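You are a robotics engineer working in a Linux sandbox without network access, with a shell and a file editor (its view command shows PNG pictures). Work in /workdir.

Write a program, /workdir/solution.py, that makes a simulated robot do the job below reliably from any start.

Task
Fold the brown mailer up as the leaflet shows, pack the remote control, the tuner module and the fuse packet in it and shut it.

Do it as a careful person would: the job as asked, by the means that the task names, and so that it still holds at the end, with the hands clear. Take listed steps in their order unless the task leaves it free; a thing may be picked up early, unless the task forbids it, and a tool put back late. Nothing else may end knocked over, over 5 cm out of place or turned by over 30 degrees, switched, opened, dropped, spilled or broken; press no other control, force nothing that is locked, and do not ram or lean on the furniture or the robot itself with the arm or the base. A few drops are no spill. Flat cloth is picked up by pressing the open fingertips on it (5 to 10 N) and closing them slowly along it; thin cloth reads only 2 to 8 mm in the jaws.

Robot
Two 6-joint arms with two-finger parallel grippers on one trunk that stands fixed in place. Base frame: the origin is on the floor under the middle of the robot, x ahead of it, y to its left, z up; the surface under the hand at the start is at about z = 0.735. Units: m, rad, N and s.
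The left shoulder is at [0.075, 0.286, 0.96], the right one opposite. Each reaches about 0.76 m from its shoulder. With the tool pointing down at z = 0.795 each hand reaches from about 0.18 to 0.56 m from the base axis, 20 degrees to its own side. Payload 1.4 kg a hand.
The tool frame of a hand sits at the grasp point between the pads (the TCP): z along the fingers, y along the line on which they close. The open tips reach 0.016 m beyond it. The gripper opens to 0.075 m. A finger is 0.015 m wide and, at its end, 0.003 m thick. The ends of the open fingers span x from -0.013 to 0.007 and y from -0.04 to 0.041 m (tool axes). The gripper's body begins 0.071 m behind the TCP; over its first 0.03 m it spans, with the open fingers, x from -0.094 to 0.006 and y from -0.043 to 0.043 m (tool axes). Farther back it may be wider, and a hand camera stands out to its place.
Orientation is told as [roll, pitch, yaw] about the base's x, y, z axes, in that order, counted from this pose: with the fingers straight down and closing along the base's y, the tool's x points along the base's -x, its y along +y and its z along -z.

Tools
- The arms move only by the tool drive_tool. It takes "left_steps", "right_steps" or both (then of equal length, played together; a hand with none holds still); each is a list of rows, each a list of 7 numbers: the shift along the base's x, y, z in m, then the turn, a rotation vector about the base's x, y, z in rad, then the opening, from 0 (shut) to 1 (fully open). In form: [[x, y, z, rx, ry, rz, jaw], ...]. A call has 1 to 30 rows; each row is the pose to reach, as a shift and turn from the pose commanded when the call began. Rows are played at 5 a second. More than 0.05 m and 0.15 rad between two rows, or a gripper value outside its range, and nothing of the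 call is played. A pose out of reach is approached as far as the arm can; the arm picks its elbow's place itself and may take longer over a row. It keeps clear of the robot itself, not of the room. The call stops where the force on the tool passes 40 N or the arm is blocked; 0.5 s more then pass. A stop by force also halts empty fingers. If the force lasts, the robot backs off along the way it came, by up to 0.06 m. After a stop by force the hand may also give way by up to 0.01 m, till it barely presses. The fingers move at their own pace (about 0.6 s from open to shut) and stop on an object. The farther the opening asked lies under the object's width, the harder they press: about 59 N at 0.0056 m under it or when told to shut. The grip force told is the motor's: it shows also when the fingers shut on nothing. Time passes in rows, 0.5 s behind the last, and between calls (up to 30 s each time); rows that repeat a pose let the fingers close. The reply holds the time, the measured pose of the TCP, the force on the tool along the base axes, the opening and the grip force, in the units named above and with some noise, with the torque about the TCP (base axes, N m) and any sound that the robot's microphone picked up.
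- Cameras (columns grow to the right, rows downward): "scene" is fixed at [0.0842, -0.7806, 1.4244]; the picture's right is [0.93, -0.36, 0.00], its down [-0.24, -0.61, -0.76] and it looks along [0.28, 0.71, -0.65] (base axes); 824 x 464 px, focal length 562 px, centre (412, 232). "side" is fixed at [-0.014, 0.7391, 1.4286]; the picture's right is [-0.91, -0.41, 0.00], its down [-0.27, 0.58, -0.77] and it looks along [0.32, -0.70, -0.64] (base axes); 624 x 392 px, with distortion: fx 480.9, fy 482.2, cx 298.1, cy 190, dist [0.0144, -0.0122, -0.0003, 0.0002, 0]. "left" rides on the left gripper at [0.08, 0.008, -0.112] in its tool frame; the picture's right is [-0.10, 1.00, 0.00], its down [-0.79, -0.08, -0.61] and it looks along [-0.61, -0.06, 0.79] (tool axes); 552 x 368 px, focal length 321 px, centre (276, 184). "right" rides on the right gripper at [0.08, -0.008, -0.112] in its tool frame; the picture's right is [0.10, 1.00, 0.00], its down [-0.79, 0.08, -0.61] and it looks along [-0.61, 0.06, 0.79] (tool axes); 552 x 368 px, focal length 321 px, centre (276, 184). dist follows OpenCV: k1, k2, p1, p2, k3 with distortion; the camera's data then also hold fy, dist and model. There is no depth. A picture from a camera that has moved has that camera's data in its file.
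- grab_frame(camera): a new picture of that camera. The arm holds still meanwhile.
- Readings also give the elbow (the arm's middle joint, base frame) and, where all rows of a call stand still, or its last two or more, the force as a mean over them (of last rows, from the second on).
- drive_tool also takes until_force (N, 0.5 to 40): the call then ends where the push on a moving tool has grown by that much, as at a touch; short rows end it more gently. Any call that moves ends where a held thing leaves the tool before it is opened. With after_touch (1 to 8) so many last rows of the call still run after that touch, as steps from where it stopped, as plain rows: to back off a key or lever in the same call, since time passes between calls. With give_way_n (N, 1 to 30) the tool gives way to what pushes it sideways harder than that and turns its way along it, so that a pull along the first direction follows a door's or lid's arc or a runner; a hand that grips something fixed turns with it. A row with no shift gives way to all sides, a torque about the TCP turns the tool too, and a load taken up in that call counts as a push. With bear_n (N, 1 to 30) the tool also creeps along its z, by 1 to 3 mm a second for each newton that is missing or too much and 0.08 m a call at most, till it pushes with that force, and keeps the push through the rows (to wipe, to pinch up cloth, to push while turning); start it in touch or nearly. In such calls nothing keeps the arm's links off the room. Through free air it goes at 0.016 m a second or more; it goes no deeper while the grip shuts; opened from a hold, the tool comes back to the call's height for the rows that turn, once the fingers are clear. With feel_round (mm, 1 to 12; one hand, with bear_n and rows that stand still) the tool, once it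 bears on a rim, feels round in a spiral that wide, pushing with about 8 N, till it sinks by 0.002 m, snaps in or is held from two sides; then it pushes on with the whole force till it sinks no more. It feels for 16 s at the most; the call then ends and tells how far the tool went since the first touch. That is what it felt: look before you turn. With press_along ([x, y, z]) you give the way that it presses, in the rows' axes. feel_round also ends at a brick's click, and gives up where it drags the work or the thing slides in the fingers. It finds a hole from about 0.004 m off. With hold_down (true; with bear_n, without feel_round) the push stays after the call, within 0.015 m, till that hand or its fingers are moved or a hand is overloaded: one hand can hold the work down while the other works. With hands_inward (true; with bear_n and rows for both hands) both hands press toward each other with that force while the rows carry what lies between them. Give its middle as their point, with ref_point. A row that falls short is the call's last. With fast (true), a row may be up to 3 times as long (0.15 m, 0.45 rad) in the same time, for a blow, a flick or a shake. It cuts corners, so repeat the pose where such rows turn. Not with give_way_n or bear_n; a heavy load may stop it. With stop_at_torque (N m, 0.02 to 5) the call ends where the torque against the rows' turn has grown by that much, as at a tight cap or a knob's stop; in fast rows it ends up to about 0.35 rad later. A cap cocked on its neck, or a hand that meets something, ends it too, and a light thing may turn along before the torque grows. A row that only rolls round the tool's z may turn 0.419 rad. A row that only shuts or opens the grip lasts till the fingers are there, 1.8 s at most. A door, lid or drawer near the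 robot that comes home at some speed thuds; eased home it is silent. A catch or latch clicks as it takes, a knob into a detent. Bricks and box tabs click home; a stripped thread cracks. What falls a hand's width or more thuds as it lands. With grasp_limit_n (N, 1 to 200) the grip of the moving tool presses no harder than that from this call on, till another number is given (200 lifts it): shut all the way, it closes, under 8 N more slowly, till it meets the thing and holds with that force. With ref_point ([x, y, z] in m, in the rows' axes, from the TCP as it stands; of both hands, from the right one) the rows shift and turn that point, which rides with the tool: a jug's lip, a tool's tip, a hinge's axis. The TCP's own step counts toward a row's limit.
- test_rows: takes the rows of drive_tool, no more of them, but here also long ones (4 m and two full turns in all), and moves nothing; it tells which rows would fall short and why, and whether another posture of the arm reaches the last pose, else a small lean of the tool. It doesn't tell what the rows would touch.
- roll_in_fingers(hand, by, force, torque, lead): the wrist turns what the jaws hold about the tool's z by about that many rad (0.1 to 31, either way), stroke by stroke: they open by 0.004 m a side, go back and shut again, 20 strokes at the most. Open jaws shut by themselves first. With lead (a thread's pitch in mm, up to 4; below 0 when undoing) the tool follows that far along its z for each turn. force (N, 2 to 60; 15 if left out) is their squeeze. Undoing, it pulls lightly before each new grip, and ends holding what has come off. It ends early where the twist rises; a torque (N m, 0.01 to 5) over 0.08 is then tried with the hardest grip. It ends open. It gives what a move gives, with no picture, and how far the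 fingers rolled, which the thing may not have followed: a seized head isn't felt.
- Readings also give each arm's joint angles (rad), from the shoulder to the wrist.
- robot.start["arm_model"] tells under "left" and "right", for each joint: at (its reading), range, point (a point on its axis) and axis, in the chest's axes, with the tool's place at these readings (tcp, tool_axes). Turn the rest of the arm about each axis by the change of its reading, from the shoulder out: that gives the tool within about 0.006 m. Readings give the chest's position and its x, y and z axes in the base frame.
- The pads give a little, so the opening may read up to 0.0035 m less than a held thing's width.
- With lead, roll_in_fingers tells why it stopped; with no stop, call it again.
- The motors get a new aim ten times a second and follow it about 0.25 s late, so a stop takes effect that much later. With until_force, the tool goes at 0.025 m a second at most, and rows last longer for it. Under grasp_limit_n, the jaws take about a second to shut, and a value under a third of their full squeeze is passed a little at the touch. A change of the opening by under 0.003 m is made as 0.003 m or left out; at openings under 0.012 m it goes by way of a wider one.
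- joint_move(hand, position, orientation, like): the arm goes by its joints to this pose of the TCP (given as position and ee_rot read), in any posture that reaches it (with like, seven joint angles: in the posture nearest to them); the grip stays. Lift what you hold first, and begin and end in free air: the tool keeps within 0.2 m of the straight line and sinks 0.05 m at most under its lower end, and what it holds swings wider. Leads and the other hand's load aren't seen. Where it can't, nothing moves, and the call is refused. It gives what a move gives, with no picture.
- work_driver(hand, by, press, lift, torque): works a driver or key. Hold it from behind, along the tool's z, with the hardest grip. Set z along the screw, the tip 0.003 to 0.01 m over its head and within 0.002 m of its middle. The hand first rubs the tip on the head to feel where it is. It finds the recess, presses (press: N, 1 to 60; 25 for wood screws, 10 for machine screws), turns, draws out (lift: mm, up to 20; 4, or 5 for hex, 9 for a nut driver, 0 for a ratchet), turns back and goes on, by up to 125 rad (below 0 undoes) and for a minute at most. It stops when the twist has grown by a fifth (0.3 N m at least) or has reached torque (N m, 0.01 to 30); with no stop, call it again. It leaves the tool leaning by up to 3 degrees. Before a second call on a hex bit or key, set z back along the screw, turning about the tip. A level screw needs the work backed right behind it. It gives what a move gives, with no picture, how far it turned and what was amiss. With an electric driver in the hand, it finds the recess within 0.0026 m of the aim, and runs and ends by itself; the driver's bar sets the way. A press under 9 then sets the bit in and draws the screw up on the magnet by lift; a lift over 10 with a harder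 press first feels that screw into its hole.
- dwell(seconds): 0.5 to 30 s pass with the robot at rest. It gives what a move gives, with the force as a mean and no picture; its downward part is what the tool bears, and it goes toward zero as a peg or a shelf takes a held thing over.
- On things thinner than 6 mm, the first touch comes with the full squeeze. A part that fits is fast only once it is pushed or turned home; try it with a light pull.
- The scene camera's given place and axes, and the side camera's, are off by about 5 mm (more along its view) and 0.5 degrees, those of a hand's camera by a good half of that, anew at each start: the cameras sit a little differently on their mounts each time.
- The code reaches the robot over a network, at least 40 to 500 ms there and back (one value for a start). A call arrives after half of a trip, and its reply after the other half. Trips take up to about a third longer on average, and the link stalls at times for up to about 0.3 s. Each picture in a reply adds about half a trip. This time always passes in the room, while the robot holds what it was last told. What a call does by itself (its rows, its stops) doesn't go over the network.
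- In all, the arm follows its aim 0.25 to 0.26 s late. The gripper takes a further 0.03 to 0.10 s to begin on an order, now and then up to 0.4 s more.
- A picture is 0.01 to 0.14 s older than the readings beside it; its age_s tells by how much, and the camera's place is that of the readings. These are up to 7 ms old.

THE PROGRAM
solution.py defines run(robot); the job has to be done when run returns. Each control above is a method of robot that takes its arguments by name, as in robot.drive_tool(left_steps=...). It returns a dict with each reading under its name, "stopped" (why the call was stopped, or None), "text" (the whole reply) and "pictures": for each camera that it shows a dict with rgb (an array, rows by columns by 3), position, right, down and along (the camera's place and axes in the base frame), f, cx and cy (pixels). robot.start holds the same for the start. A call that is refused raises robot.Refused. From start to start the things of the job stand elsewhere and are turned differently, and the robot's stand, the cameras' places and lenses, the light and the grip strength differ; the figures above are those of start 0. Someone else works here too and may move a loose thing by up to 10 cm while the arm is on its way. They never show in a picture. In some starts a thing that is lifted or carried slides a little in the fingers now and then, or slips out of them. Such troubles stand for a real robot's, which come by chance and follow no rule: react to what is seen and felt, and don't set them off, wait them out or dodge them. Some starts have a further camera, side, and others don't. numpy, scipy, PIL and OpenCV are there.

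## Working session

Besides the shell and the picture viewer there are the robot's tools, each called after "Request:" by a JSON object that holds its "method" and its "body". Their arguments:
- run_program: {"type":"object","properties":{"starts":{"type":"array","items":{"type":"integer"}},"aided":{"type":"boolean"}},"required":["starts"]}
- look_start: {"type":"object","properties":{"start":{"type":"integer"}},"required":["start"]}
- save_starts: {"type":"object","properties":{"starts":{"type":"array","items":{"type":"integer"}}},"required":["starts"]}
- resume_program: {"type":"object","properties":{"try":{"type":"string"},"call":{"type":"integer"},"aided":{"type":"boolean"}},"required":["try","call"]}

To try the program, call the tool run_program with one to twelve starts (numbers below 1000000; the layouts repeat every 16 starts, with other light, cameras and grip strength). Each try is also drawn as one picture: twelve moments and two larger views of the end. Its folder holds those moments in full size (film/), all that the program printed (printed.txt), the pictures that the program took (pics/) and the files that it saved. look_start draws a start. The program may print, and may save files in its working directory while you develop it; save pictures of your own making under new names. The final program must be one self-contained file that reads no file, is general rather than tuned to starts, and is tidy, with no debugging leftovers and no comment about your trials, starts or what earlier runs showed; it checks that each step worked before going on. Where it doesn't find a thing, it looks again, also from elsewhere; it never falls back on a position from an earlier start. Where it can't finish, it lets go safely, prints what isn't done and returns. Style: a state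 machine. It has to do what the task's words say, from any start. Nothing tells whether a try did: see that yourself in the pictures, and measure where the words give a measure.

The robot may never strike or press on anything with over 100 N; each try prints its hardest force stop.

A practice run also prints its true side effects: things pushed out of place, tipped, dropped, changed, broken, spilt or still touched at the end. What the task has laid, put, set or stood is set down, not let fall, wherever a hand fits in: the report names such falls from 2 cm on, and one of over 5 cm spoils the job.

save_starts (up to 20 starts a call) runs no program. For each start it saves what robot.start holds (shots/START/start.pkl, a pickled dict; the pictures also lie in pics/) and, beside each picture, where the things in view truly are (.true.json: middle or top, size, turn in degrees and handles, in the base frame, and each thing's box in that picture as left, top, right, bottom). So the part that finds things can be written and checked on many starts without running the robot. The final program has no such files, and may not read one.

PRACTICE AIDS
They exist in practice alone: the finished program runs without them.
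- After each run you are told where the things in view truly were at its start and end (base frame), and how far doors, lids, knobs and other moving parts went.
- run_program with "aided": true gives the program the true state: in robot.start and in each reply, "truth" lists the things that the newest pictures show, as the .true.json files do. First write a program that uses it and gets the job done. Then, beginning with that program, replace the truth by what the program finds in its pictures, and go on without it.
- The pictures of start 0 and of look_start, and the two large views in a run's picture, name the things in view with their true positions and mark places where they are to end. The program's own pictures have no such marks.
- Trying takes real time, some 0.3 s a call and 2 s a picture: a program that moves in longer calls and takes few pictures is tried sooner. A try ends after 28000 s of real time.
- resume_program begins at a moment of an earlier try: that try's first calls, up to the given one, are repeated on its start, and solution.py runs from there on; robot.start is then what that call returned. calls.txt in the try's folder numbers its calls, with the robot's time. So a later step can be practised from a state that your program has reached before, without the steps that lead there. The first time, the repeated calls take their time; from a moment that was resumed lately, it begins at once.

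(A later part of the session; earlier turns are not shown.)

```bash
cd /workdir/dev; cat kin.py model.py arm.py
```

```text
import numpy as np
import cv2
from scipy.spatial.transform import Rotation as Rot

HANDS = ("left", "right")
SIDE = {"left": 1.0, "right": -1.0}
DOWN = np.diag([-1.0, 1.0, -1.0])
WRIST_TO_TCP = np.array([0.044, 0.0, 0.1663])
Q_LOW = np.array([-2.58, -1.535, -1.15, -3.106, -1.535, -2.059])
Q_HIGH = np.array([2.58, 2.059, 1.483, -0.035, 1.535, 2.059])


def rx(a):
    c, s = np.cos(a), np.sin(a)
    return np.array([[1, 0, 0], [0, c, -s], [0, s, c]])


def ry(a):
    c, s = np.cos(a), np.sin(a)
    return np.array([[c, 0, s], [0, 1, 0], [-s, 0, c]])


def rz(a):
    c, s = np.cos(a), np.sin(a)
    return np.array([[c, -s, 0], [s, c, 0], [0, 0, 1]])


def rexp(v):
    return cv2.Rodrigues(np.asarray(v, float))[0]


def rlog(R):
    v = np.array([R[2, 1] - R[1, 2], R[0, 2] - R[2, 0], R[1, 0] - R[0, 1]]) / 2
    sine = np.linalg.norm(v)
    return v * np.arctan2(sine, (np.trace(R) - 1) / 2) / sine if sine > 1e-12 else v


def unit(v):
    v = np.asarray(v, float)
    return v / np.linalg.norm(v)


def joints_from_reading(hand, a):
    s = SIDE[hand]
    return np.array([-s * a[0], a[1], a[3] - np.pi / 2, a[4] - np.pi / 2, s * (a[5] - np.pi / 2), s * a[6]])


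def chain(hand, q):
    """Points and axes of the six joints, and the tool's position and axes."""
    R1 = rz(q[0])
    p1 = np.array([0.06, 0.3 * SIDE[hand], 0.96])
    p2 = p1 + 0.02 * R1[:, 0]
    p3 = p2 + R1 @ ry(q[1]) @ [0, 0, 0.264]
    p4 = p3 + R1 @ ry(q[1] + q[2]) @ [0.245, 0, 0.06]
    R4 = R1 @ ry(q[1] + q[2] + q[3])
    p5 = p4 - 0.074 * R4[:, 2]
    R5 = R4 @ rx(q[4])
    R = R5 @ rz(q[5]) @ DOWN
    axes = np.array([R1[:, 2], R1[:, 1], R1[:, 1], R1[:, 1], R4[:, 0], R5[:, 2]])
    return np.array([p1, p2, p3, p4, p5, p5]), axes, p5 + R @ WRIST_TO_TCP, R


def fk(hand, q):
    return chain(hand, q)[2:]


def ik(hand, p, R):
    """Joint angles for a TCP pose, or None where the arm is too short for it."""
    w = p - R @ WRIST_TO_TCP - [0.06, 0.3 * SIDE[hand], 0.96]
    q1 = np.arctan2(w[1], w[0])
    M = rz(-q1) @ R @ DOWN
    q5 = -np.arcsin(np.clip(M[1, 2], -1, 1))
    pitch = np.arctan2(M[0, 2], M[2, 2])
    q6 = np.arctan2(M[1, 0], M[1, 1])
    r = np.hypot(w[0], w[1]) - 0.02 + 0.074 * np.sin(pitch)
    z = w[2] + 0.074 * np.cos(pitch)
    upper, fore, d = 0.264, np.hypot(0.245, 0.06), np.hypot(r, z)
    if not 0.1 < d < upper + fore - 0.002:
        return None
    bend = np.arccos((d * d - upper ** 2 - fore ** 2) / (2 * upper * fore))
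    q2 = np.arctan2(r, z) - np.arctan2(fore * np.sin(bend), upper + fore * np.cos(bend))
    q3 = bend - np.arctan2(0.245, 0.06)
    return np.array([q1, q2, q3, pitch - q2 - q3, q5, q6])


def gravity_torque(points, axes, R):
    """Torque of the arm's own weight about each joint."""
    links = ((1.47, (points[1] + points[2]) / 2), (0.98, (points[2] + points[3]) / 2),
             (0.47, 0.3 * points[3] + 0.7 * points[4]), (0.9, points[4] + 0.06 * R[:, 2]))
    torque = np.zeros(6)
    for j in range(1, 5):
        lever = sum(m * (c - points[j]) for m, c in links[j - 1:])
        torque[j] = 9.81 * (lever[0] * axes[j, 1] - lever[1] * axes[j, 0])
    return torque


def tool(z, x):
    """Tool axes with the fingers along z and the camera's side toward x."""
    z = unit(z)
    x = unit(np.asarray(x, float) - z * np.dot(x, z))
    return np.array([x, np.cross(z, x), z]).T


# ---------------------------------------------------------------- the mailer's panels
def cut_blank():
    """Each panel of the flat blank: its parent, a point and the axis of its crease, and its outline."""
    def whole(half):
        return half + [(x, -y) for x, y in half[::-1]]

    panels = {
        "base": (None, (0, 0), (0, 1), whole([(-56.5, 98), (56.5, 98)])),
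        "front": ("base", (-56.5, 0), (0, 1), whole([(-116, 4), (-121, 9.5), (-127, 11), (-127, 95), (-56.5, 95)])),
        "back": ("base", (56.5, 0), (0, -1), whole([(56.5, 95), (127, 95)])),
        "lid": ("back", (127, 0), (0, -1), whole([(127, 87), (237, 87)])),
        "flap": ("lid", (237, 0), (0, -1), whole([(237, 83), (283, 83), (295, 78), (301, 65)]))}
    for hand, s in SIDE.items():
        ear = [(59, 95), (59, 143), (62, 146), (109, 146), (124, 121), (124, 95)]
        for name, parent, outline in (
                ("front ear", "front", [(-x, y) for x, y in ear[::-1]]),
                ("back ear", "back", ear),
                ("wing", "lid", [(129, 87), (131.5, 102), (138, 115), (155, 135), (176, 149), (207, 149), (230, 87)]),
                ("outer", "base", [(-57, 98), (-57, 169), (57, 169), (57, 98)]),
                ("top", hand + " outer", [(-52.7, 169), (-52.7, 176), (52.7, 176), (52.7, 169)]),
                ("inner", hand + " top", [(-52.7, 176), (-50, 245), (50, 245), (52.7, 176)])):
            panels[f"{hand} {name}"] = (parent, (0, s * outline[0][1]), (s, 0), [(x, s * y) for x, y in outline][::int(s)])
    return {name: (parent, np.array([*point, 1.5]) / 1000, np.array([*axis, 0.0]),
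                   np.array([(x, y, 1.5) for x, y in outline]) / 1000)
            for name, (parent, point, axis, outline) in panels.items()}


PANELS = cut_blank()


def folded(angles):
    """Turn and shift of each panel for these angles of the creases (degrees)."""
    frames = {None: (np.eye(3), np.zeros(3))}
    for name, (parent, point, axis, _) in PANELS.items():
        R, t = frames[parent]
        turn = rexp(axis * np.radians(angles.get(name, 0.0)))
        frames[name] = (R @ turn, t + R @ (point - turn @ point))
    return frames


def on(panel, point, angles):
    """Where a point of the flat blank gets to with its panel."""
    R, t = folded(angles)[panel]
    return R @ point + t


# ---------------------------------------------------------------- the arms
STIFFNESS = np.array([80.0, 80.0, 80.0, 10.0, 10.0, 10.0])
PLAY = np.array([0.007, 0.009, 0.009, 0.023, 0.018, 0.018])
PLAY_PER_LOAD = np.array([0, 0.0021, 0.0021, 0, 0, 0])
LAG = np.array([0, 0, 0, 0.42, 0.42, 0.42])
BACKLASH = 0.0022
TIP = np.array([0.0, 0.0, 0.015])
ERROR_SPREAD = np.array([0.008, 0.012, 0.012, 0.06, 0.04, 0.04, 0.03, 0.03, 0.012] + [0.004] * 3 + [0.005] * 3)


class Trouble(Exception):
    """A step cannot go on as planned."""


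class Way:
    """A waypoint of the fingertips in the mailer's frame; place, axes and opening carry over where left out."""

    def __init__(self, p=None, R=None, gap=None, force=(0, 0, 0), torque=(0, 0, 0), speed=0.12, swing=False, rows=1):
        self.p, self.R, self.gap, self.load = p, R, gap, np.array([force, torque], float)
        self.speed, self.swing, self.rows = speed, swing, rows

    def mirrored(self):
        m = np.array([1, -1, 1])
        return Way(None if self.p is None else self.p * m, None if self.R is None else self.R * np.outer(m, m),
                   self.gap, self.load[0] * m, -self.load[1] * m, self.speed, self.swing, self.rows)


class Arm:
    """One arm: the errors of its readings, and the commands that bring the fingertips where they are wanted."""

    def __init__(self, hand, start):
        self.hand, self.side = hand, SIDE[hand]
        self.errors, self.sights, self.mount_seen = np.zeros(15), [], None
        self.read(start)
        self.restart(self.q)
        self.gap = self.gap_read
        p, R = fk(hand, self.q)
        view = View(start["pictures"][hand])
        self.mount_p, self.mount_R = R.T @ (view.C - p), R.T @ view.R

    def read(self, reply):
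        self.q = joints_from_reading(self.hand, reply[self.hand + "_joint angles"])
        self.gap_read = reply[self.hand + "_finger_gap"]
        self.force_read = np.array(reply[self.hand + "_contact_force"])

    def restart(self, q):
        self.command, self.aim, self.heading, self.load = q, q, np.zeros(6), np.zeros((2, 3))

    def tcp(self, q, errors=None):
        errors = self.errors if errors is None else errors
        p, R = fk(self.hand, q + errors[:6])
        return p + errors[6:9], R

    def tip(self, q=None):
        p, R = self.tcp(self.q - BACKLASH * self.heading if q is None else q)
        return p + R @ TIP, R

    def solve(self, p, R, margin=0.03):
        q = ik(self.hand, p - R @ TIP - self.errors[6:9], R)
        if q is None:
            return None
        q = q - self.errors[:6]
        return q if np.all(q > Q_LOW + margin) and np.all(q < Q_HIGH - margin) else None

    def camera(self, q, errors):
        p, R = self.tcp(q, errors)
        return p + R @ (self.mount_p + errors[9:12]), R @ rexp(errors[12:]) @ self.mount_R

    def learn(self, view, info):
        """Refits the errors of the readings with one more measured place of the hand's camera."""
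        spread = np.linalg.inv(info) + np.diag(np.repeat([0.0012, 0.004], 3) ** 2)
        self.sights.append((view.q, view.C, view.R, np.linalg.cholesky(np.linalg.inv(spread)).T))
        self.refit()

    def refit(self):
        def misses(errors):
            out = [errors / ERROR_SPREAD]
            if self.mount_seen is not None:
                out.append((self.mount_p + errors[9:12] - self.mount_seen) / 0.0007)
            for q, C, R, weight in self.sights:
                C_model, R_model = self.camera(q, errors)
                out.append(weight @ np.append(C_model - C, rlog(R_model @ R.T)))
            return np.concatenate(out)

        self.errors = least_squares(misses, self.errors, x_scale=ERROR_SPREAD, loss="soft_l1", f_scale=2.5,
                                    max_nfev=8).x

    def lead(self, q, load):
        """The command that brings the soft, rubbing joints to q while the fingertips exert a force and a torque."""
        step = q - self.aim
        self.heading = np.clip(self.heading + step / 0.002, -1, 1)
        self.aim, self.load = q, load
        points, axes, p, R = chain(self.hand, q + self.errors[:6])
        push = ((np.cross(p + R @ TIP - points, load[0]) + load[1]) * axes).sum(1)
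        play = PLAY + BACKLASH + PLAY_PER_LOAD * np.abs(push - gravity_torque(points, axes, R))
        return np.clip(q + play * self.heading + LAG * step + push / STIFFNESS, Q_LOW + 0.012, Q_HIGH - 0.012)


class Rig:
    """Both arms and the cameras, worked in the frame of the mailer."""

    def __init__(self, robot):
        self.robot = robot
        self.arms = {hand: Arm(hand, robot.start) for hand in HANDS}
        self.pose = np.array([0.38, 0.0, 0.0])
        self.fixed = {}
        self.heard = ""

    def take(self, reply):
        for arm in self.arms.values():
            arm.read(reply)
        self.heard += reply["text"]
        return reply

    def resync(self, hand, lift=0.0):
        """Gives the arm a known command again, at the place where it stands."""
        arm = self.arms[hand]
        p, R = fk(hand, np.clip(arm.q, Q_LOW + 0.06, Q_HIGH - 0.06))
        p = p + [0, 0, lift]
        self.take(self.robot.joint_move(hand=hand, position=p.tolist(),
                                        orientation=Rot.from_matrix(R @ DOWN).as_euler("xyz").tolist()))
        arm.restart(ik(hand, p, R))

    def at(self, hand, aimed=False):
        """Place and axes of a hand's fingertips in the mailer's frame, as read or as last aimed."""
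        arm, (origin, B) = self.arms[hand], place(self.pose)
        p, R = arm.tip(arm.aim if aimed else None)
        return B.T @ (p - origin), B.T @ R

    def reaches(self, hand, *ways):
        origin, B = place(self.pose)
        ways = [way if hand == "left" else way.mirrored() for way in ways]
        return all(self.arms[hand].solve(B @ way.p + origin, B @ way.R, 0.06) is not None for way in ways)

    def stretch(self, arm, way, state):
        """The straight piece from state to a waypoint: its rows needed, its sampler and its end."""
        origin, B = place(self.pose)
        q0, load0, gap0 = state
        p0, R0 = arm.tip(q0)
        p1 = p0 if way.p is None else B @ way.p + origin
        R1 = R0 if way.R is None else B @ way.R
        load1, gap1, turn = way.load @ B.T, gap0 if way.gap is None else way.gap, rlog(R1 @ R0.T)

        def joints(u):
            q = arm.solve(p0 + u * (p1 - p0), rexp(u * turn) @ R0, -0.1)
            if q is None:
                raise Trouble(f"the {arm.hand} hand does not reach {np.round(p1, 3)}")
            return q

        q1 = joints(1)

        def sampler(u):
            return q0 + u * (q1 - q0) if way.swing else joints(u), load0 + u * (load1 - load0), gap0 + u * (gap1 - gap0)

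        rows = max(way.rows, 5 * np.linalg.norm(p1 - p0) / way.speed, np.linalg.norm(turn) / 0.135)
        return int(np.ceil(rows)), sampler, (q1, load1, gap1)

    def go(self, hands, *ways, **options):
        """Takes one hand or both through waypoints that are written for the left hand."""
        hands = [hands] if hands in HANDS else hands
        self.move({hand: [way if hand == "left" else way.mirrored() for way in ways] for hand in hands}, **options)

    def move(self, ways, **options):
        """Takes the hands through their waypoints, which they pass together."""
        arms = [self.arms[hand] for hand in ways]
        states = {arm: (arm.aim, arm.load, arm.gap) for arm in arms}
        samples = []
        for k in range(max(map(len, ways.values()))):
            pieces = [self.stretch(arm, ways[arm.hand][k], states[arm]) if k < len(ways[arm.hand])
                      else (1, lambda u, state=states[arm]: state, states[arm]) for arm in arms]
            n = max(piece[0] for piece in pieces)
            samples += [[piece[1]((i + 1) / n) for piece in pieces] for i in range(n)]
            states = {arm: piece[2] for arm, piece in zip(arms, pieces)}
        rows, last = [], [arm.command for arm in arms]
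        for sample in samples + samples[-1:]:
            commands = [arm.lead(q, force) for arm, (q, force, _) in zip(arms, sample)]
            n = 1 + int(max(row_size(arm.hand, a, b) for arm, a, b in zip(arms, last, commands)))
            rows += [[(a + (b - a) * (i + 1) / n, s[2]) for a, b, s in zip(last, commands, sample)] for i in range(n)]
            last = commands
        for first in range(0, len(rows), 30):
            steps = {}
            for j, arm in enumerate(arms):
                p0, R0 = fk(arm.hand, arm.command)
                steps[arm.hand + "_steps"] = []
                for row in rows[first:first + 30]:
                    arm.command, arm.gap = row[j]
                    p, R = fk(arm.hand, arm.command)
                    steps[arm.hand + "_steps"].append([*(p - p0).tolist(), *rlog(R @ R0.T).tolist(),
                                                       float(np.clip(arm.gap / 0.075, 0, 1))])
            reply = self.take(self.robot.drive_tool(**steps, **options))
            if reply["stopped"] or "out of reach" in reply["text"]:
                for arm in self.arms.values() if reply["stopped"] else arms:
                    arm.restart(arm.q)
                raise Trouble("a move was cut short")

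    def look(self, camera):
        view = View(self.robot.grab_frame(camera=camera)["pictures"][camera])
        if camera in self.arms:
            arm = self.arms[camera]
            R = view.R @ arm.mount_R.T
            q = ik(camera, view.C - R @ arm.mount_p, R)
            arm.q = arm.q if q is None else q
            view.q = arm.q - BACKLASH * arm.heading
            view.C, view.R = arm.camera(view.q, arm.errors)
            view.hide_gripper(*arm.tcp(view.q), arm.gap_read, 24 if arm.mount_seen is None else 8)
        elif camera in self.fixed:
            view.C, view.R = self.fixed[camera]
        return view

    def calibrate(self):
        views = [View(p) for name, p in self.robot.start["pictures"].items() if name not in HANDS]
        self.pose, score = search_blank(views[:1], (0.4, 0), 0.25, np.radians(np.arange(-24, 25, 3)))
        for hand in HANDS:
            self.resync(hand)
        seen = {hand: [] for hand in HANDS}
        back = np.array([0.36 - self.pose[0], -self.pose[1], 0]) * 0.6
        for p, z, x in (((0.0, 0.14, 0.17), (0.1, -0.15, -1), (-1, 0.7, 0)),
                        ((-0.02, 0.10, 0.11), (0.0, -0.8, -1), (-1, 0, 0)),
                        ((0.08, 0.11, 0.11), (0.5, -0.5, -1), (-0.4, 1, 0)),
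                        ((0.03, 0.15, 0.12), (-0.05, -0.2, -1), (0.3, 1, 0))):
            ways = {}
            for hand in HANDS:
                m = np.array([1, SIDE[hand], 1])
                ways[hand] = [Way(p * m + back, tool(z * m, x * m), 0.075, speed=0.22, swing=True)]
            self.move(ways)
            for hand, arm in self.arms.items():
                view = self.look(hand)
                seen[hand].append(view)
                if len(arm.sights) < 2:
                    found, _ = search_blank([view], self.pose[:2], 0.08, self.pose[2] + np.radians(np.arange(-9, 10, 3)))
                    (o1, B1), (o0, B0) = place(found), place(self.pose)
                    view.C, view.R = B0 @ B1.T @ (view.C - o1) + o0, B0 @ B1.T @ view.R
                info = fit_camera(view, self.pose, (24, 16, 10, 6, 4, 3, 2, 2))
                if info is not None:
                    arm.learn(view, info)
        for hand, arm in self.arms.items():
            arm.mount_seen = find_tips(seen[hand], arm.mount_p, arm.mount_R)
            arm.refit()


def row_size(hand, a, b):
    """The step between two commands, as a share of the longest row allowed."""
    (p0, R0), (p1, R1) = fk(hand, a), fk(hand, b)
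    return max(np.linalg.norm(p1 - p0) / 0.048, np.linalg.norm(rlog(R1 @ R0.T)) / 0.146)
```

```bash
cd /workdir/dev; cat ops.py seq.py runner.py real.py dbg.py mk.py
```

```text
# ---------------------------------------------------------------- the job
X, Y, Z = np.eye(3)
OTHER = {"left": "right", "right": "left"}
WORK_X = 0.385


def across(out=0.0, pitch=0.0):
    """Left tool axes, closing along y, camera toward the robot; the hand leans outward and toward the robot."""
    return rx(-np.radians(out)) @ ry(-np.radians(pitch)) @ DOWN


def along(out=0.0, pitch=0.0):
    """Left tool axes, closing along x, camera outward; the hand leans outward and toward the robot."""
    return ry(-np.radians(pitch)) @ rx(-np.radians(out)) @ rz(-np.pi / 2) @ DOWN


def at(x, y, z):
    return np.array([x, y, z]) / 1000


def sole(R):
    """How far the lowest corner of the shut fingertips lies under their middle."""
    return -min((R @ at(x, y, 1))[2] for x in (-6, 7) for y in (-3, 3)) * Z


class Job:
    def __init__(self, rig):
        self.rig, self.go = rig, rig.go
        self.angles = dict.fromkeys(PANELS, 0.0)

    def park(self, hands, rise=60):
        hands = [hands] if hands in HANDS else hands
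        ways = {}
        for hand in hands:
            p, R = self.rig.at(hand, True)
            rest = Way(at(-30, 200, 130), rz(-0.7) @ across(15, 15), speed=0.25, swing=True)
            ways[hand] = [Way(rows=2), Way(p + unit(Z - R[:, 2]) * rise / 1000), rest if hand == "left" else rest.mirrored()]
        self.rig.move(ways)

    def hold(self, hand, x, y):
        R = along(33)
        p = at(x, y, 3) + sole(R)
        self.go(hand, Way(p + 0.07 * Z, R, 0.07, speed=0.25, swing=True), Way(p + 0.012 * Z), Way(p, speed=0.05),
                Way(force=-22 * Z, rows=2))

    def pry(self, hands, hinge, inward, length, R, push=6.0, start=0.0, top=55, moment=0.04):
        """Lifts a flat panel by pushing on its edge, so that it keeps a slope that a finger gets under."""
        start, top = np.radians([start, top])
        depth = np.clip(length * np.sin(start), 0, 0.022)

        def edge(angle):
            return hinge + length * (Z * np.sin(angle) - inward * np.cos(angle)) - 0.002 * inward - depth * Z + sole(R)

        def load(angle):
            lift = moment / length * min(1, (angle - start) / (0.25 + start))
            return inward * (push * np.cos(angle) + lift * np.sin(angle)) + Z * (lift * np.cos(angle) - push * np.sin(angle))

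        first = edge(start) - 0.01 * inward
        self.go(hands, Way(first + 0.035 * Z, R, 0, speed=0.25, swing=True), Way(first + 0.01 * Z),
                Way(first, force=-3 * Z, speed=0.05), Way(edge(start), force=3.5 * inward - 3 * Z, speed=0.04),
                Way(force=5 * inward - 2 * Z, rows=2), Way(force=push * inward - 2 * Z, rows=push // 4), Way(force=load(start)),
                *[Way(edge(a), force=load(a), speed=0.05) for a in np.linspace(start, top, 6)[1:]],
                Way(edge(top) - 0.02 * inward), Way(first + 0.03 * Z))

    def front_wall(self, hand):
        for _ in range(7):
            angle = self.angles["front"]
            if angle > 22:
                break
            if angle < 2.5:
                self.pry(hand, at(-56.5, 60, 0), X, 0.0705, along(12, -8), 12, 0, 35, 0.22)
            else:
                self.pry(hand, at(-56.5, 60, 0), X, 0.0705, along(12, -5), 7, angle, 64, 0.22)
            self.see()
        self.overfold_front(hand)
        self.see()

    def overfold_front(self, hand):
        start = self.angles["front"]

        def push(angle, R, share=1.0):
            turn = ry(np.radians(angle))
            if angle < 90:
                p, force = on("front", at(-127, 60, 1.5), {"front": angle}) - at(3, 0, 22), (3, 0, 3.1)
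            else:
                p, force = on("front", at(-108, 60, -3), {"front": angle}), (1, 0, 5)
            return Way(p + sole(R), R, force=turn @ force * share, speed=0.08)

        R = along(12, -4)
        first = push(start, R).p
        self.go(hand, Way(first + at(-10, 0, 25), R, 0, speed=0.25, swing=True), Way(first - 0.008 * X, speed=0.06),
                Way(first, force=3 * X, speed=0.04, rows=2),
                *[push(a, R) for a in np.linspace(start, 88, 6)[1:]], *[push(a, along(25, 5)) for a in (105, 122, 138)],
                Way(force=6 * (X - Z), rows=15), *[push(a, along(25, 5), 0) for a in (125, 100)],
                Way(at(-85, 60, 60)))

    def front_ear(self, hand):
        def pin(x, y, z, gap, pitch, **more):
            R = along(30, pitch)
            return Way(at(x, y, z) - R[:, 1] * gap / 2000, R, gap / 1000, speed=0.08, **more)

        self.go(hand, Way(at(-95, 135, 55), along(30, 20), 0, speed=0.25, swing=True), pin(-74, 134, 16, 0, 20),
                pin(-55, 134, 16, 0, 20), pin(-35, 126, 16, 0, 14), pin(-24, 112, 18, 0, 4), pin(-21, 104, 22, 64, 0),
                pin(-21, 84, 26, 64, 0), pin(-28, 68, 28, 52, 0), pin(-40, 60, 28, 32, 0), pin(-52, 60, 28, 8, 0),
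                Way(rows=5), pin(-36, 62, 28, 44, 0), pin(-22, 82, 28, 60, 0), pin(-22, 112, 28, 60, 0))
        self.see()

    def back_ear(self, hand):
        name = hand + " back ear"
        pitch = next(p for p in range(0, 41, 5) if self.rig.reaches(hand, Way(at(105, 110, 0), across(-18, p))))
        for _ in range(4):
            if self.angles[name] > 12:
                break
            self.pry(hand, at(86, 95, 0), -Y, 0.051, across(-18, pitch), start=self.angles[name], top=60)
            self.see()

        def face(angle, off=3):
            return Way(on("left back ear", at(86, 134, -off), {"left back ear": angle}), speed=0.09)

        R = across(38, pitch)
        self.go(hand, Way(at(86, 158, 4) + sole(R), R), Way(at(86, 139, 4) + sole(R), speed=0.06),
                *[face(a) for a in np.linspace(30, 172, 7)], Way(force=-3 * Z, rows=5),
                *[face(a, 6) for a in (150, 120, 90, 65)], Way(at(80, 150, 80)))
        self.see()

    def pry_side(self, hand):
        for _ in range(4):
            bend = self.angles[hand + " top"] + self.angles[hand + " inner"]
            if bend > 24:
                break
            self.pry(hand, at(0, 174, 0), -Y, 0.07, across(-18), start=bend, top=76, moment=0.07)
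            self.see()

    def ear_grip(self, wall, slant, back=0.0, out=20, **more):
        """Waypoint of a hand on a back ear, with the fingers at a slant to the back wall's normal."""
        R = ry(-np.radians(wall)) @ across(out, -slant)
        p = on("left back ear", at(94, 117, 1.5), {"back": wall, "left back ear": 90 - out})
        return Way(p - back * R[:, 2], R, **more)

    def raise_back(self):
        """Raises the back wall by its ears in two strokes, and ends pressing the ears down on the base."""
        grip, rig = self.ear_grip, self.rig

        def widest(wall, back):
            return next(s for s in np.arange(42, -40, -2)
                        if all(rig.reaches(hand, grip(wall, s), grip(wall, s, back, 12)) for hand in HANDS))

        def stroke(start, top, slant):
            return [grip(a, slant, force=-2 * Z, torque=-0.16 * Y, rows=2) for a in np.linspace(start, top, 6)[1:]]

        wall = self.angles["back"]
        slant = widest(wall, 0.04)
        self.go(HANDS, grip(wall, slant - 8, 0.055, 12, gap=0.04, speed=0.25, swing=True), grip(wall, slant, 0.02, 12),
                grip(wall, slant, speed=0.06), Way(gap=0, rows=4))
        while slant < 36:
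            top = slant + 54
            self.go(HANDS, *stroke(wall, top, slant), *[grip(a, slant) for a in np.linspace(top, 0.5 * top, 3)[1:]])
            wall = 0.5 * top
            lifted = Way(grip(wall, slant).p + 0.006 * Z, speed=0.06)
            self.go(HANDS, lifted)
            rig.pose = np.array([WORK_X, rig.pose[1], 0])
            self.go(HANDS, lifted, grip(wall, slant))
            slant = widest(wall, 0)
            for hand in HANDS:
                self.go(hand, Way(gap=0.02, rows=2), grip(wall, slant), Way(gap=0, rows=4))
            self.see()
        self.go(HANDS, *stroke(wall, 87, slant), Way(force=-9 * Z, torque=-0.05 * Y, rows=2))
        self.see()

    def roll_side(self, hand):
        """Pushes the outer wall upright and backs it with one finger while the other rolls the inner wall down."""
        def corner(outer, bend, height=54, pitch=22, back=0.0):
            top = max(10, bend - 112)
            angles = {"left outer": outer, "left top": top, "left inner": bend - top}
            upper = on("left inner", at(-12, 221, -2), angles)
            span = on("left outer", at(-12, 98 + height, 0), angles) - upper
            gap, R = np.linalg.norm(span), across(min(64, np.degrees(np.arctan2(-span[2], span[1]))), pitch)
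            return Way(upper + R[:, 1] * gap / 2 + back * Y, R, gap, -Y * (back == 0), speed=0.06 + 2 * back, rows=2)

        outer, bend = self.angles[hand + " outer"], self.angles[hand + " top"] + self.angles[hand + " inner"]
        self.go(hand, corner(outer, bend, pitch=10, back=0.05), corner(outer, bend, pitch=10, back=0.015),
                corner(outer + 8, bend + 14, pitch=10), corner(62, 64, pitch=15), corner(76, 70), corner(89, 76), corner(89, 96),
                corner(89, 117, 49), corner(89, 138, 41), corner(89, 158, 34),
                Way(at(-12, 94.5, 29), across(0, 22), 0.012, rows=2), Way(gap=0, rows=4))
        self.see()
        self.go(hand, Way(force=-8 * Z))

    def slide(self, shift):
        """Pushes the flat blank along x by the edges of both side flaps."""
        way, R = np.sign(shift) * X, along(8, -14 * np.sign(shift))
        start = at(0, 205, 0) - 0.064 * way + sole(R)
        end = start + (0.0095 + abs(shift)) * way
        self.go(HANDS, Way(start + 0.04 * Z, R, 0, speed=0.25, swing=True), Way(start + 0.01 * Z),
                Way(start, force=-2.5 * Z, speed=0.05), Way(force=2.5 * (way - Z)), Way(end, force=2.5 * (way - Z), speed=0.05),
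                Way(force=2.5 * (way - Z), rows=2), Way(end - 0.01 * way + 0.004 * Z), Way(end - 0.01 * way + 0.04 * Z))

    def pinch_front(self, hand):
        """Holds the front wall upright and the mailer down."""
        def grip(wall, rise=0.0, **more):
            return Way(on("front", at(-90, 42, 1.5), {"front": wall}) + rise * Z, along(35, 90 - wall), **more)

        wall = self.angles["front"]
        self.go(hand, grip(wall - 8, 0.06, gap=0.05, speed=0.25, swing=True), grip(wall), Way(gap=0, rows=4),
                grip(86, rows=2), Way(force=-14 * Z, rows=2))

    def lift_side(self, hand):
        """Creases an outer wall by carrying its inner wall up and part of the way back."""
        def grip(outer, bend, back=0.0, **more):
            R = across(90 - outer - bend, 22)
            p = on("left inner", at(-14, 220, 1.5), {"left outer": outer, "left top": 5, "left inner": bend - 5})
            return Way(p - back * R[:, 2], R, **more)

        outer = self.angles[hand + " outer"]
        bend = max(36 - outer, self.angles[hand + " top"] + self.angles[hand + " inner"])
        self.go(hand, grip(outer, bend + 8, 0.05, gap=0.04, speed=0.25, swing=True), grip(outer, bend, 0.034),
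                grip(outer, bend, speed=0.08), Way(gap=0, rows=4),
                *[grip(a, b, force=rx(np.radians(a)) @ (0, 0, 2)) for a, b in np.linspace((outer, bend), (82, 8), 7)[1:]],
                Way(rows=2), grip(60, 18), grip(36, 24), Way(gap=0.04, rows=2), grip(36, 24, 0.055), Way(at(-30, 240, 135)))
        self.see()
STEPS=dict(
slide="""
j.H='left' if g.pose[1]>0 else 'right';j.W=OTHER[j.H];dx=np.clip(g.pose[0],.36,.39)-g.pose[0]
if abs(dx)>.008:j.slide(dx);j.park(HANDS);j.see()""",
side1='j.hold(W,40,50);j.back_ear(H);j.pry_side(H);j.park(HANDS);j.see()',
side2='j.hold(H,58,48);j.back_ear(W);j.pry_side(W);j.park(W)',
front='j.front_wall(W)',
fear1='j.pinch_front(W);j.park(H);j.see();j.front_ear(H);j.park(H)',
fear2='j.go(W,Way(gap=.04,rows=2));j.park(W);j.see();j.pinch_front(H);j.see();j.front_ear(W);j.go(H,Way(gap=.04,rows=2));j.park(HANDS)',
back='j.see();j.raise_back();j.go(W,Way(gap=.04,rows=2));j.park(W);j.see()',
roll1='j.lift_side(W);j.roll_side(W)',
roll2='j.go(H,Way(gap=.03,rows=2));j.park(H);j.see();j.lift_side(H);j.roll_side(H)',
free='j.go(HANDS,Way(gap=.04,rows=2));j.park(HANDS);j.see()',
)
import traceback,base64
def run(robot):
    names=list(STEPS)
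    if STATE:
        r=Spy(robot);g=Rig.__new__(Rig);g.robot=r;j=J(g);A,G,JJ,r.T,r.n=pickle.loads(base64.b64decode(STATE));g.__dict__.update(G);j.__dict__.update(JJ);g.arms={}
        for h in HANDS:g.arms[h]=Arm.__new__(Arm);g.arms[h].__dict__.update(A[h])
    else:
        r,g,j,key=begin(robot);j.key=key;j.park(HANDS,0)
    def save(n):r.dump('state',(n,r.n,base64.b64encode(pickle.dumps(({h:a.__dict__ for h,a in g.arms.items()},{k:v for k,v in g.__dict__.items() if k not in('robot','arms')},{k:v for k,v in j.__dict__.items() if k not in('rig','go')},r.T,r.n))).decode()))
    try:
        for i in range(names.index(FIRST),names.index(LAST)+1):
            save(names[i]);r.say('==',names[i],r.n)
            exec(STEPS[names[i]],dict(globals(),r=r,g=g,j=j,H=getattr(j,'H',0),W=getattr(j,'W',0)))
        save('after '+LAST);r.say('== end',r.n)
    except Exception as e:
        r.say('TROUBLE',repr(e),[f.name for f in traceback.extract_tb(e.__traceback__)][2:]);j.see()


import inspect
class J(Job):
    cams=('scene','left','right')
    def see(s,*a,**k):
        r=s.rig.robot;g=s.rig
        V={c:g.look(c) for c in s.cams}
        g.pose=r.pose()+s.offset;s.angles.update({k:t['now'] for k,t in r.T.items() if 'now' in t});tag=inspect.stack()[1].function;note(g,tag)
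        r.dump('see',dict(tag=tag,pose=g.pose,angles=dict(s.angles),cams={c:(v.C,v.R) for c,v in V.items()},arms={h:(a.q,a.heading,a.errors,a.gap_read) for h,a in g.arms.items()}))
def begin(robot):
    r=Spy(robot);g=Rig(r);j=J(g);g.calibrate();j.offset=g.pose-r.pose();r.say('offset',mm(j.offset))
    return r,g,j,tuple((r.pose()[:2]*1e3).round().astype(int))


import pickle,time
SHORT={'front wall':'front','back wall':'back','lid':'lid','tuck flap':'flap'}
for h in HANDS: SHORT.update({h+' front ear':h+' front ear',h+' back ear':h+' back ear',h+' lid wing':h+' wing',h+' outer wall':h+' outer',h+' wall top':h+' top',h+' inner wall':h+' inner'})
class Spy:
    """Development wrapper: logs every call with the truth."""
    def __init__(s,robot,f=None):
        s._r=robot;s.start=robot.start;s.Refused=robot.Refused;s.f=f or open('log.txt','w');s.p=None if f else open('log.pkl','wb');s.T={};s.t=0;s.n=0;s._see(robot.start);s.shown={}
        s._d('start',{},robot.start)
    def _d(s,*x):
        if s.p: pickle.dump(x,s.p);s.p.flush()
    def _see(s,r):
        s.fresh={SHORT.get(t['name'].replace('brown mailer ',''),t['name']):t for t in r.get('truth',[])};s.T.update(s.fresh);s.t=r.get('t',s.t)
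    def __getattr__(s,n):
        def f(**k):
            s.n+=1;r=getattr(s._r,n)(**k);s._see(r);s._d(n,k,r)
            if n not in('grab_frame','test_rows'):
                ex=[l for l in r['text'].split('\n') if not l.startswith(('t:','left_','right_','chest','stop')) and 'allow a turn' not in l]
                if ex or r['stopped']: s.say('!',r['stopped'] or '',*ex)
            return r
        return f
    def say(s,*a): print('%.0f'%s.t,*a,file=s.f,flush=True)
    def dump(s,tag,x): s._d('note',tag,x)
    def angles(s):
        o=[]
        for k,t in s.T.items():
            if 'now' in t and abs(t['now']-s.shown.get(k,0))>2.5: s.shown[k]=t['now'];o.append((''.join(w[0] for w in k.split()) if ' ' in k else k)+'=%.0f'%t['now'])
        return ' '.join(o)
    def pose(s): b=s.T['brown mailer'];return np.array([*b['centre'][:2],np.radians((b['yaw']+180)%180-90)])
def mm(v): return '('+','.join('%.0f'%(x*1e3) for x in v)+')'
def note(g,tag):
    r=g.robot;p=r.pose();b=r.T['brown mailer']
    r.say(tag,*[h[0]+mm(g.at(h)[0]-g.at(h,True)[0])+'F'+mm(g.arms[h].force_read/1e3) for h in HANDS],mm([*p[:2],b['centre'][2]-.747]),'%.0f'%np.degrees(p[2]),r.angles())
"""mk.py FIRST LAST [RUN]: builds solution.py for these steps, resuming from the state that RUN saved."""
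import sys
from tr import load
a=sys.argv;state=None;exec(open('seq.py').read());names=list(STEPS)
if len(a)>3:
    n,k,state=next(x[2] for x in load(f'../runs/{a[3]}/log.pkl') if x[:2]==('note','state') and x[2][0] in(a[1],'after '+names[names.index(a[1])-1]));print('call',k)
open('../solution.py','w').write(''.join(open(f+'.py').read() for f in 'kin model vis arm ops dbg real seq runner'.split())+f'FIRST,LAST,STATE={a[1]!r},{a[2]!r},{state!r}\n')
```

```bash
cd /workdir; cat runs/013_start8/log.txt | cut -c1-220; echo; tail -22 runs/013_start0/log.txt | cut -c1-220; cat dev/vis.py
```

```text
13 offset (-8,10,0)
17 == slide 15
17 == side1 15
29 back_ear l(4,0,-5)F(2,-2,-0) r(-7,0,-5)F(-0,-0,24) (360,5,0) 0 lbe=22
38 back_ear l(-3,1,-2)F(-0,-0,-2) r(-6,0,-5)F(-1,-1,25) (360,5,0) 0 lbe=87
46 pry_side l(-1,0,-1)F(1,-1,1) r(-6,0,-5)F(-1,-2,24) (360,5,0) 0 lt=4 li=23
51 <module> l(-1,1,-2)F(2,-0,-1) r(-5,-0,-0)F(1,0,-0) (360,5,0) 0 
51 == side2 35
63 back_ear l(-10,4,-8)F(-0,0,23) r(0,-3,-5)F(3,2,0) (361,5,0) 0 rbe=18
72 back_ear l(-10,4,-8)F(-0,0,22) r(-2,-1,-0)F(-1,1,-2) (361,5,0) 0 rbe=88
81 pry_side l(-10,4,-8)F(-0,0,21) r(-1,-2,-4)F(-0,0,1) (361,5,0) 0 rt=4 ri=23
85 == front 52
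92 front_wall l(-8,5,-8)F(-0,-0,21) r(3,-2,-3)F(1,1,1) (367,3,0) 3 front=7
99 front_wall l(-7,5,-8)F(0,2,21) r(-2,1,-2)F(1,1,-1) (367,3,0) 3 front=24
109 front_wall l(-7,5,-8)F(-0,1,22) r(-2,2,-2)F(2,1,-1) (367,3,0) 3 front=76
109 == fear1 65
118 <module> l(-2,2,-3)F(4,-0,-1) r(-1,-1,-2)F(-2,0,13) (367,3,0) 3 front=86
128 front_ear l(-4,3,-3)F(2,-1,-1) r(-1,-1,-2)F(-2,0,15) (367,2,0) 3 lfe=93
132 == fear2 76
136 <module> l(-2,1,-1)F(-3,0,-1) r(-2,0,-2)F(-4,0,-0) (368,1,0) 3 front=70
144 <module> l(-6,1,-3)F(-2,-1,14) r(-1,0,-2)F(-2,-0,0) (367,2,0) 3 front=86
153 front_ear l(-5,1,-3)F(-2,-1,14) r(-4,1,-3)F(2,1,-2) (368,3,0) 4 rfe=93
159 == back 92
159 <module> l(-2,1,0)F(-0,-1,-1) r(-2,1,-3)F(-3,-1,-0) (363,5,1) 3 lfe=73 front=75
182 raise_back l(-3,-1,-0)F(-4,1,0) r(-4,3,-8)F(3,4,2) (393,4,1) 0 rbe=68 lbe=69 back=28
198 raise_back l(-2,-1,-1)F(-4,0,0) r(-1,0,1)F(1,-0,1) (398,3,1) 1 back=42
202 raise_back l(-6,-2,-7)F(3,-2,3) r(-5,-2,-7)F(2,1,2) (399,1,1) 2 
207 <module> l(-6,-2,-7)F(3,-1,5) r(-5,0,-0)F(-2,-1,-1) (399,2,1) 2 rfe=100 back=86
207 == roll1 121
219 lift_side l(-8,-1,-8)F(3,-0,5) r(-2,-1,-2)F(-3,1,-0) (398,3,0) 2 rfe=93 ro=78 ri=18 front=72
229 roll_side l(-7,1,-8)F(3,-0,3) r(3,-34,17)F(-3,-4,15) (397,6,0) 1 rt=86 ro=-0 ri=40 rbe=88
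231 == roll2 132
235 <module> l(-3,1,-2)F(-2,0,-1) r(2,-35,17)F(-0,-2,20) (397,7,0) 2 
248 lift_side l(-2,0,-1)F(-2,-2,-1) r(3,-34,18)F(-1,-2,20) (398,8,0) 2 lfe=85 lo=78 li=19 lbe=80 back=39
254 ! stopped in row 18 (left hand): the held thing left the tool; the commanded pose is now the measured one
254 TROUBLE Trouble('a move was cut short') ['roll_side', 'go', 'move']
254 run l(0,1,1)F(-1,1,3) r(0,-1,1)F(-1,-2,8) (398,8,0) 2 rt=77 lt=-7 li=7 lbe=82

128 == fear1 70
138 <module> l(-5,2,-4)F(-1,0,12) r(-3,1,1)F(2,0,-0) (375,-19,0) -3 front=86
149 front_ear l(-5,2,-4)F(-1,0,13) r(-3,1,-0)F(1,1,-2) (376,-19,0) -3 rfe=93
154 == fear2 81
159 <module> l(-2,3,-2)F(-2,0,0) r(-3,0,-1)F(-3,-0,-1) (375,-19,1) -3 front=74
166 <module> l(-1,3,-1)F(-2,0,-1) r(-4,-2,-3)F(-1,0,10) (374,-19,0) -3 front=86
176 front_ear l(-3,3,-3)F(1,-1,-1) r(-4,-2,-3)F(-1,1,12) (374,-19,0) -3 lfe=35
182 == back 97
182 <module> l(-3,1,-2)F(-2,1,-1) r(-3,-1,-1)F(-3,-0,-1) (374,-20,1) -3 front=73 rfe=78
206 raise_back l(-3,2,-2)F(-4,1,1) r(-0,3,-0)F(-4,0,0) (375,-16,1) 0 lbe=70 back=28 rbe=69
211 raise_back l(-3,-3,1)F(2,-2,9) r(1,-1,3)F(1,1,5) (376,-17,0) 1 
217 <module> l(-3,3,-1)F(-3,0,-1) r(1,-1,3)F(2,0,7) (376,-17,0) 1 back=87
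217 == roll1 118
229 lift_side l(-2,1,-1)F(-1,0,-0) r(-0,-0,3)F(2,0,7) (373,-18,1) 2 lfe=41 lo=26 lt=26 front=60 rbe=72
241 roll_side l(3,37,1)F(-1,7,3) r(7,-22,3)F(2,-6,6) (380,-45,1) 3 lfe=35 lo=20 lt=69 li=11 lbe=81 rbe=80
244 == roll2 129
248 <module> l(-9,26,-9)F(-1,2,2) r(-4,0,-3)F(-3,0,-1) (366,-61,3) 3 lo=9 lt=79 back=40 rbe=89
261 lift_side l(-10,25,-10)F(0,2,2) r(-1,1,-1)F(-2,2,-1) (365,-63,3) 2 li=8 ri=20 ro=36 rfe=83
286 roll_side l(-10,24,-11)F(0,3,2) r(7,16,33)F(-10,-5,30) (366,-63,0) 2 ri=114 rt=-6 ro=100 rbe=102 rfe=109
289 == free 145
294 <module> l(-2,2,-2)F(-1,0,-2) r(-1,0,-1)F(-2,1,-1) (358,-64,0) 1 lo=16 lt=46 li=24 ri=68 rt=2 ro=59 rbe=90 rfe=93
294 == end 150


# ---------------------------------------------------------------- pictures of the flat blank
from scipy.ndimage import gaussian_filter1d
from scipy.optimize import least_squares

BOARD_Z = 0.746
CARD = 0.003
OUTLINE = 1e-3 * np.array([
    (-127, 11), (-127, 95), (-124, 95), (-124, 121), (-109, 146), (-62, 146), (-59, 143), (-59, 98), (-57, 98),
    (-57, 169), (-52.7, 169), (-52.7, 176), (-50, 244), (-39, 244), (-38, 247), (-20, 247), (-19, 244), (19, 244),
    (20, 247), (38, 247), (39, 244), (50, 244), (52.7, 176), (52.7, 169), (57, 169), (57, 98), (59, 98), (59, 143),
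    (62, 146), (109, 146), (124, 121), (124, 95), (127, 95), (129, 88), (131.5, 102), (138, 115), (155, 135),
    (176, 149), (207, 149), (230, 87), (237, 87), (237, 83), (283, 83), (295, 78), (301, 65), (301, 0)])
FINGER = 1e-3 * np.array([(8, 0, 15), (-6, 0, 15), (8, 2, 15), (-6, 2, 15), (10, 23, -53), (10, 23, -75),
                          (10, 0, -75), (-60, 0, -75), (-60, 23, -75)])
PALM = 1e-3 * np.array([(x, y, z) for x in (12, -94) for y in (-62, 62) for z in (-64, -100)])
SEEN_TIP = np.array([0.0055, 0.0380, 0.0125])


class View:
    """A picture with its camera; for a hand's camera also the pixels that the gripper hides."""

    def __init__(self, picture):
        self.rgb = picture["rgb"]
        self.C = np.array(picture["position"], float)
        u, _, v = np.linalg.svd(np.array([picture["right"], picture["down"], picture["along"]], float).T)
        self.R = u @ v
        self.f = np.array([picture["f"], picture.get("fy", picture["f"])], float)
        self.c = np.array([picture["cx"], picture["cy"]], float) - 0.5
        self.dist = np.array(picture.get("dist", np.zeros(5)), float)
        self.smooth = cv2.GaussianBlur(self.rgb.astype(np.float32), (0, 0), 0.7)
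        self.brown = self.smooth[..., 0] - self.smooth[..., 2]
        self.free = np.ones(self.rgb.shape[:2], np.float32)

    def project(self, P):
        X = (P - self.C) @ self.R
        xy = X[..., :2] / np.maximum(X[..., 2:], 1e-3)
        r2 = np.minimum((xy ** 2).sum(-1, keepdims=True), 1.5)
        return xy * (1 + self.dist[0] * r2 + self.dist[1] * r2 ** 2) * self.f + self.c

    def ray(self, uv):
        xy = (np.asarray(uv, float) - self.c) / self.f
        return np.concatenate([xy, np.ones_like(xy[..., :1])], -1) @ self.R.T

    @staticmethod
    def sample(image, uv):
        return cv2.remap(image, np.clip(uv, -1e4, 1e4).astype(np.float32), None, cv2.INTER_LINEAR)

    def hide(self, points, margin):
        hull = cv2.convexHull(np.clip(self.project(points), -5e3, 5e3).round().astype(np.int32))
        cv2.fillConvexPoly(self.free, hull, 0)
        cv2.polylines(self.free, [hull], True, 0, 2 * margin)

    def hide_gripper(self, p, R, gap, margin):
        for s in (1, -1):
            self.hide(((FINGER + [0, gap / 2, 0]) * [1, s, 1]) @ R.T + p, margin)
        self.hide(PALM @ R.T + p, margin)


def outline_points():
    """Points along the flat blank's rim with their outward normals, without the narrow cuts."""
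    points, normals = [], []
    for s in (1, -1):
        rim = OUTLINE * [1, s]
        for a, b in zip(rim[:-1], rim[1:]):
            length, t = np.linalg.norm(b - a), unit(b - a)
            for u in np.arange(0.003, length - 0.002, 0.004):
                p = a + t * u
                if not (0.056 < abs(p[0]) < 0.0605 and abs(p[1]) < 0.152):
                    points.append([p[0], p[1], CARD])
                    normals.append([-s * t[1], s * t[0], 0])
    return np.array(points), np.array(normals)


RIM, RIM_NORMAL = outline_points()


def place(pose):
    """Origin and axes of the mailer's frame for a pose (x, y, yaw)."""
    return np.array([pose[0], pose[1], BOARD_Z]), rz(pose[2])


def search_blank(views, centre, reach, yaws):
    """Best pose of the flat blank within reach of centre, and how much of its rim shows there."""
    cell, half = 0.003, 112
    n = half + int(reach / cell)
    gx, gy = np.meshgrid(*[c + cell * np.arange(-n, n + 1) for c in centre], indexing="ij")
    ground = np.stack([gx, gy, np.full_like(gx, BOARD_Z + CARD)], -1)
    contrast = 0
    for view in views:
        uv = view.project(ground)
        free = (view.sample(view.free, uv) > 0.99).astype(np.float32)
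        tint = view.sample(view.brown / (view.smooth[..., 0] + 60), uv)
        around = cv2.GaussianBlur(tint * free, (0, 0), 4) / (cv2.GaussianBlur(free, (0, 0), 4) + 1e-4)
        contrast = contrast + np.tanh((tint - around) / 0.06) * free
    best = (-1, None)
    for yaw in yaws:
        rim = np.vstack([OUTLINE, OUTLINE[::-1] * [1, -1]]) @ rz(yaw)[:2, :2].T
        shape = np.zeros((2 * half + 1,) * 2, np.float32)
        cv2.fillPoly(shape, [((rim[:, ::-1] / cell + half) * 16).round().astype(np.int32)], 1, shift=4)
        shape -= cv2.GaussianBlur(shape, (0, 0), 3)
        score = cv2.matchTemplate(contrast, shape / np.abs(shape).sum(), cv2.TM_CCORR)
        i, j = np.unravel_index(score.argmax(), score.shape)
        if score[i, j] > best[0]:
            best = (score[i, j], np.array([gx[i + half, 0], gy[0, j + half], yaw]))
    return best[1], best[0]


def fit_camera(view, pose, reaches, loose=(0.03, 0.1)):
    """Moves the view's camera till the flat blank's rim fits; gives the fit's information matrix or None."""
    origin, B = place(pose)
    P, N = RIM @ B.T + origin, RIM_NORMAL @ B.T
    prior, moved = np.diag(np.repeat(loose, 3) ** -2.0), np.zeros(6)
    for reach in reaches:
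        uv = view.project(P)
        n = (view.project(P + 1e-4 * np.cross(N, [0, 0, 1])) - uv)[:, ::-1] * [1, -1]
        n /= np.linalg.norm(n, axis=1, keepdims=True) + 1e-12
        n *= np.sign(((view.project(P + 1e-4 * N) - uv) * n).sum(1, keepdims=True))
        s = np.arange(-reach - 1, reach + 1.01, 0.25)
        line = uv[:, None] + n[:, None] * s[:, None]
        free = view.sample(view.free, line) > 0.99
        free = cv2.erode(free.astype(np.uint8), np.ones((1, 13), np.uint8))
        drop = -4 * gaussian_filter1d(view.sample(view.brown, line), 2.5, axis=1, order=1) * free
        k = (drop * np.exp(-0.3 * (s / reach) ** 2)).argmax(1)
        strength, shown = drop[np.arange(len(k)), k], free[:, len(s) // 2] > 0
        if shown.sum() < 40:
            return None
        ok = shown & (np.abs(s[k]) < reach) & (strength > max(2.0, 0.4 * np.percentile(strength[shown], 75)))
        shifts = [np.broadcast_to(e, P.shape) for e in np.eye(3)] + [np.cross(e, P - view.C) for e in np.eye(3)]
        J = np.array([((view.project(P - 1e-5 * d) - uv) * n).sum(1) * 1e5 for d in shifts]).T[ok]
        miss, step, scale = s[k][ok], np.zeros(6), max(reach / 5, 0.5)
        for spread in (3, 2, 1, 1):
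            w = 1 / (1 + ((miss - J @ step) / (spread * scale)) ** 2) / (2.5 * scale) ** 2
            info = J.T @ (J * w[:, None]) + prior
            step = np.linalg.solve(info, J.T @ (w * miss) - prior @ moved)
        moved += step
        view.C, view.R = view.C + step[:3], rexp(step[3:]) @ view.R
    good = (np.abs(miss - J @ step) < 1.0).sum()
    return info if good > max(60, 0.4 * shown.sum()) else None


def find_tips(views, mount_p, mount_R):
    """Where a hand's camera sits in its tool frame, from the open fingertips in several of its pictures."""
    card = np.max([v.brown / np.percentile(v.brown, 90) for v in views], axis=0)
    view, rows, aims = views[0], [], []
    for s in (1, -1):
        tip = SEEN_TIP * [1, s, 1]
        X = (np.array([tip, tip + [-0.006, 0.002 * s, -0.02]]) - mount_p) @ mount_R
        near, root = X[:, :2] / X[:, 2:] * view.f + view.c
        t = unit(near - root)
        a, b = np.meshgrid(np.arange(-45, 30, 0.25), np.arange(-35, 35.1, 0.5), indexing="ij")
        uv = near + a[..., None] * t + b[..., None] * [t[1], -t[0]]
        patch = View.sample(card, uv)
        labels = cv2.connectedComponents((patch < 0.55 * np.median(patch[-120:])).astype(np.uint8))[1]
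        counts = np.bincount(labels[0], minlength=2)[1:]
        finger = labels == counts.argmax() + 1
        end = np.nonzero(finger.any(1))[0]
        if counts.max() == 0 or not 60 < end[-1] < len(patch) - 8:
            return None
        apex = uv[end[-1] - 6][finger[end[-1] - 6]].mean(0) + 1.5 * t
        d = unit(mount_R @ np.append((apex - view.c) / view.f, 1))
        rows.append(np.eye(3) - np.outer(d, d))
        aims.append(rows[-1] @ tip)
    found = np.linalg.lstsq(np.vstack(rows), np.concatenate(aims), rcond=None)[0]
    return found if np.linalg.norm(found - mount_p) < 0.014 else None
```

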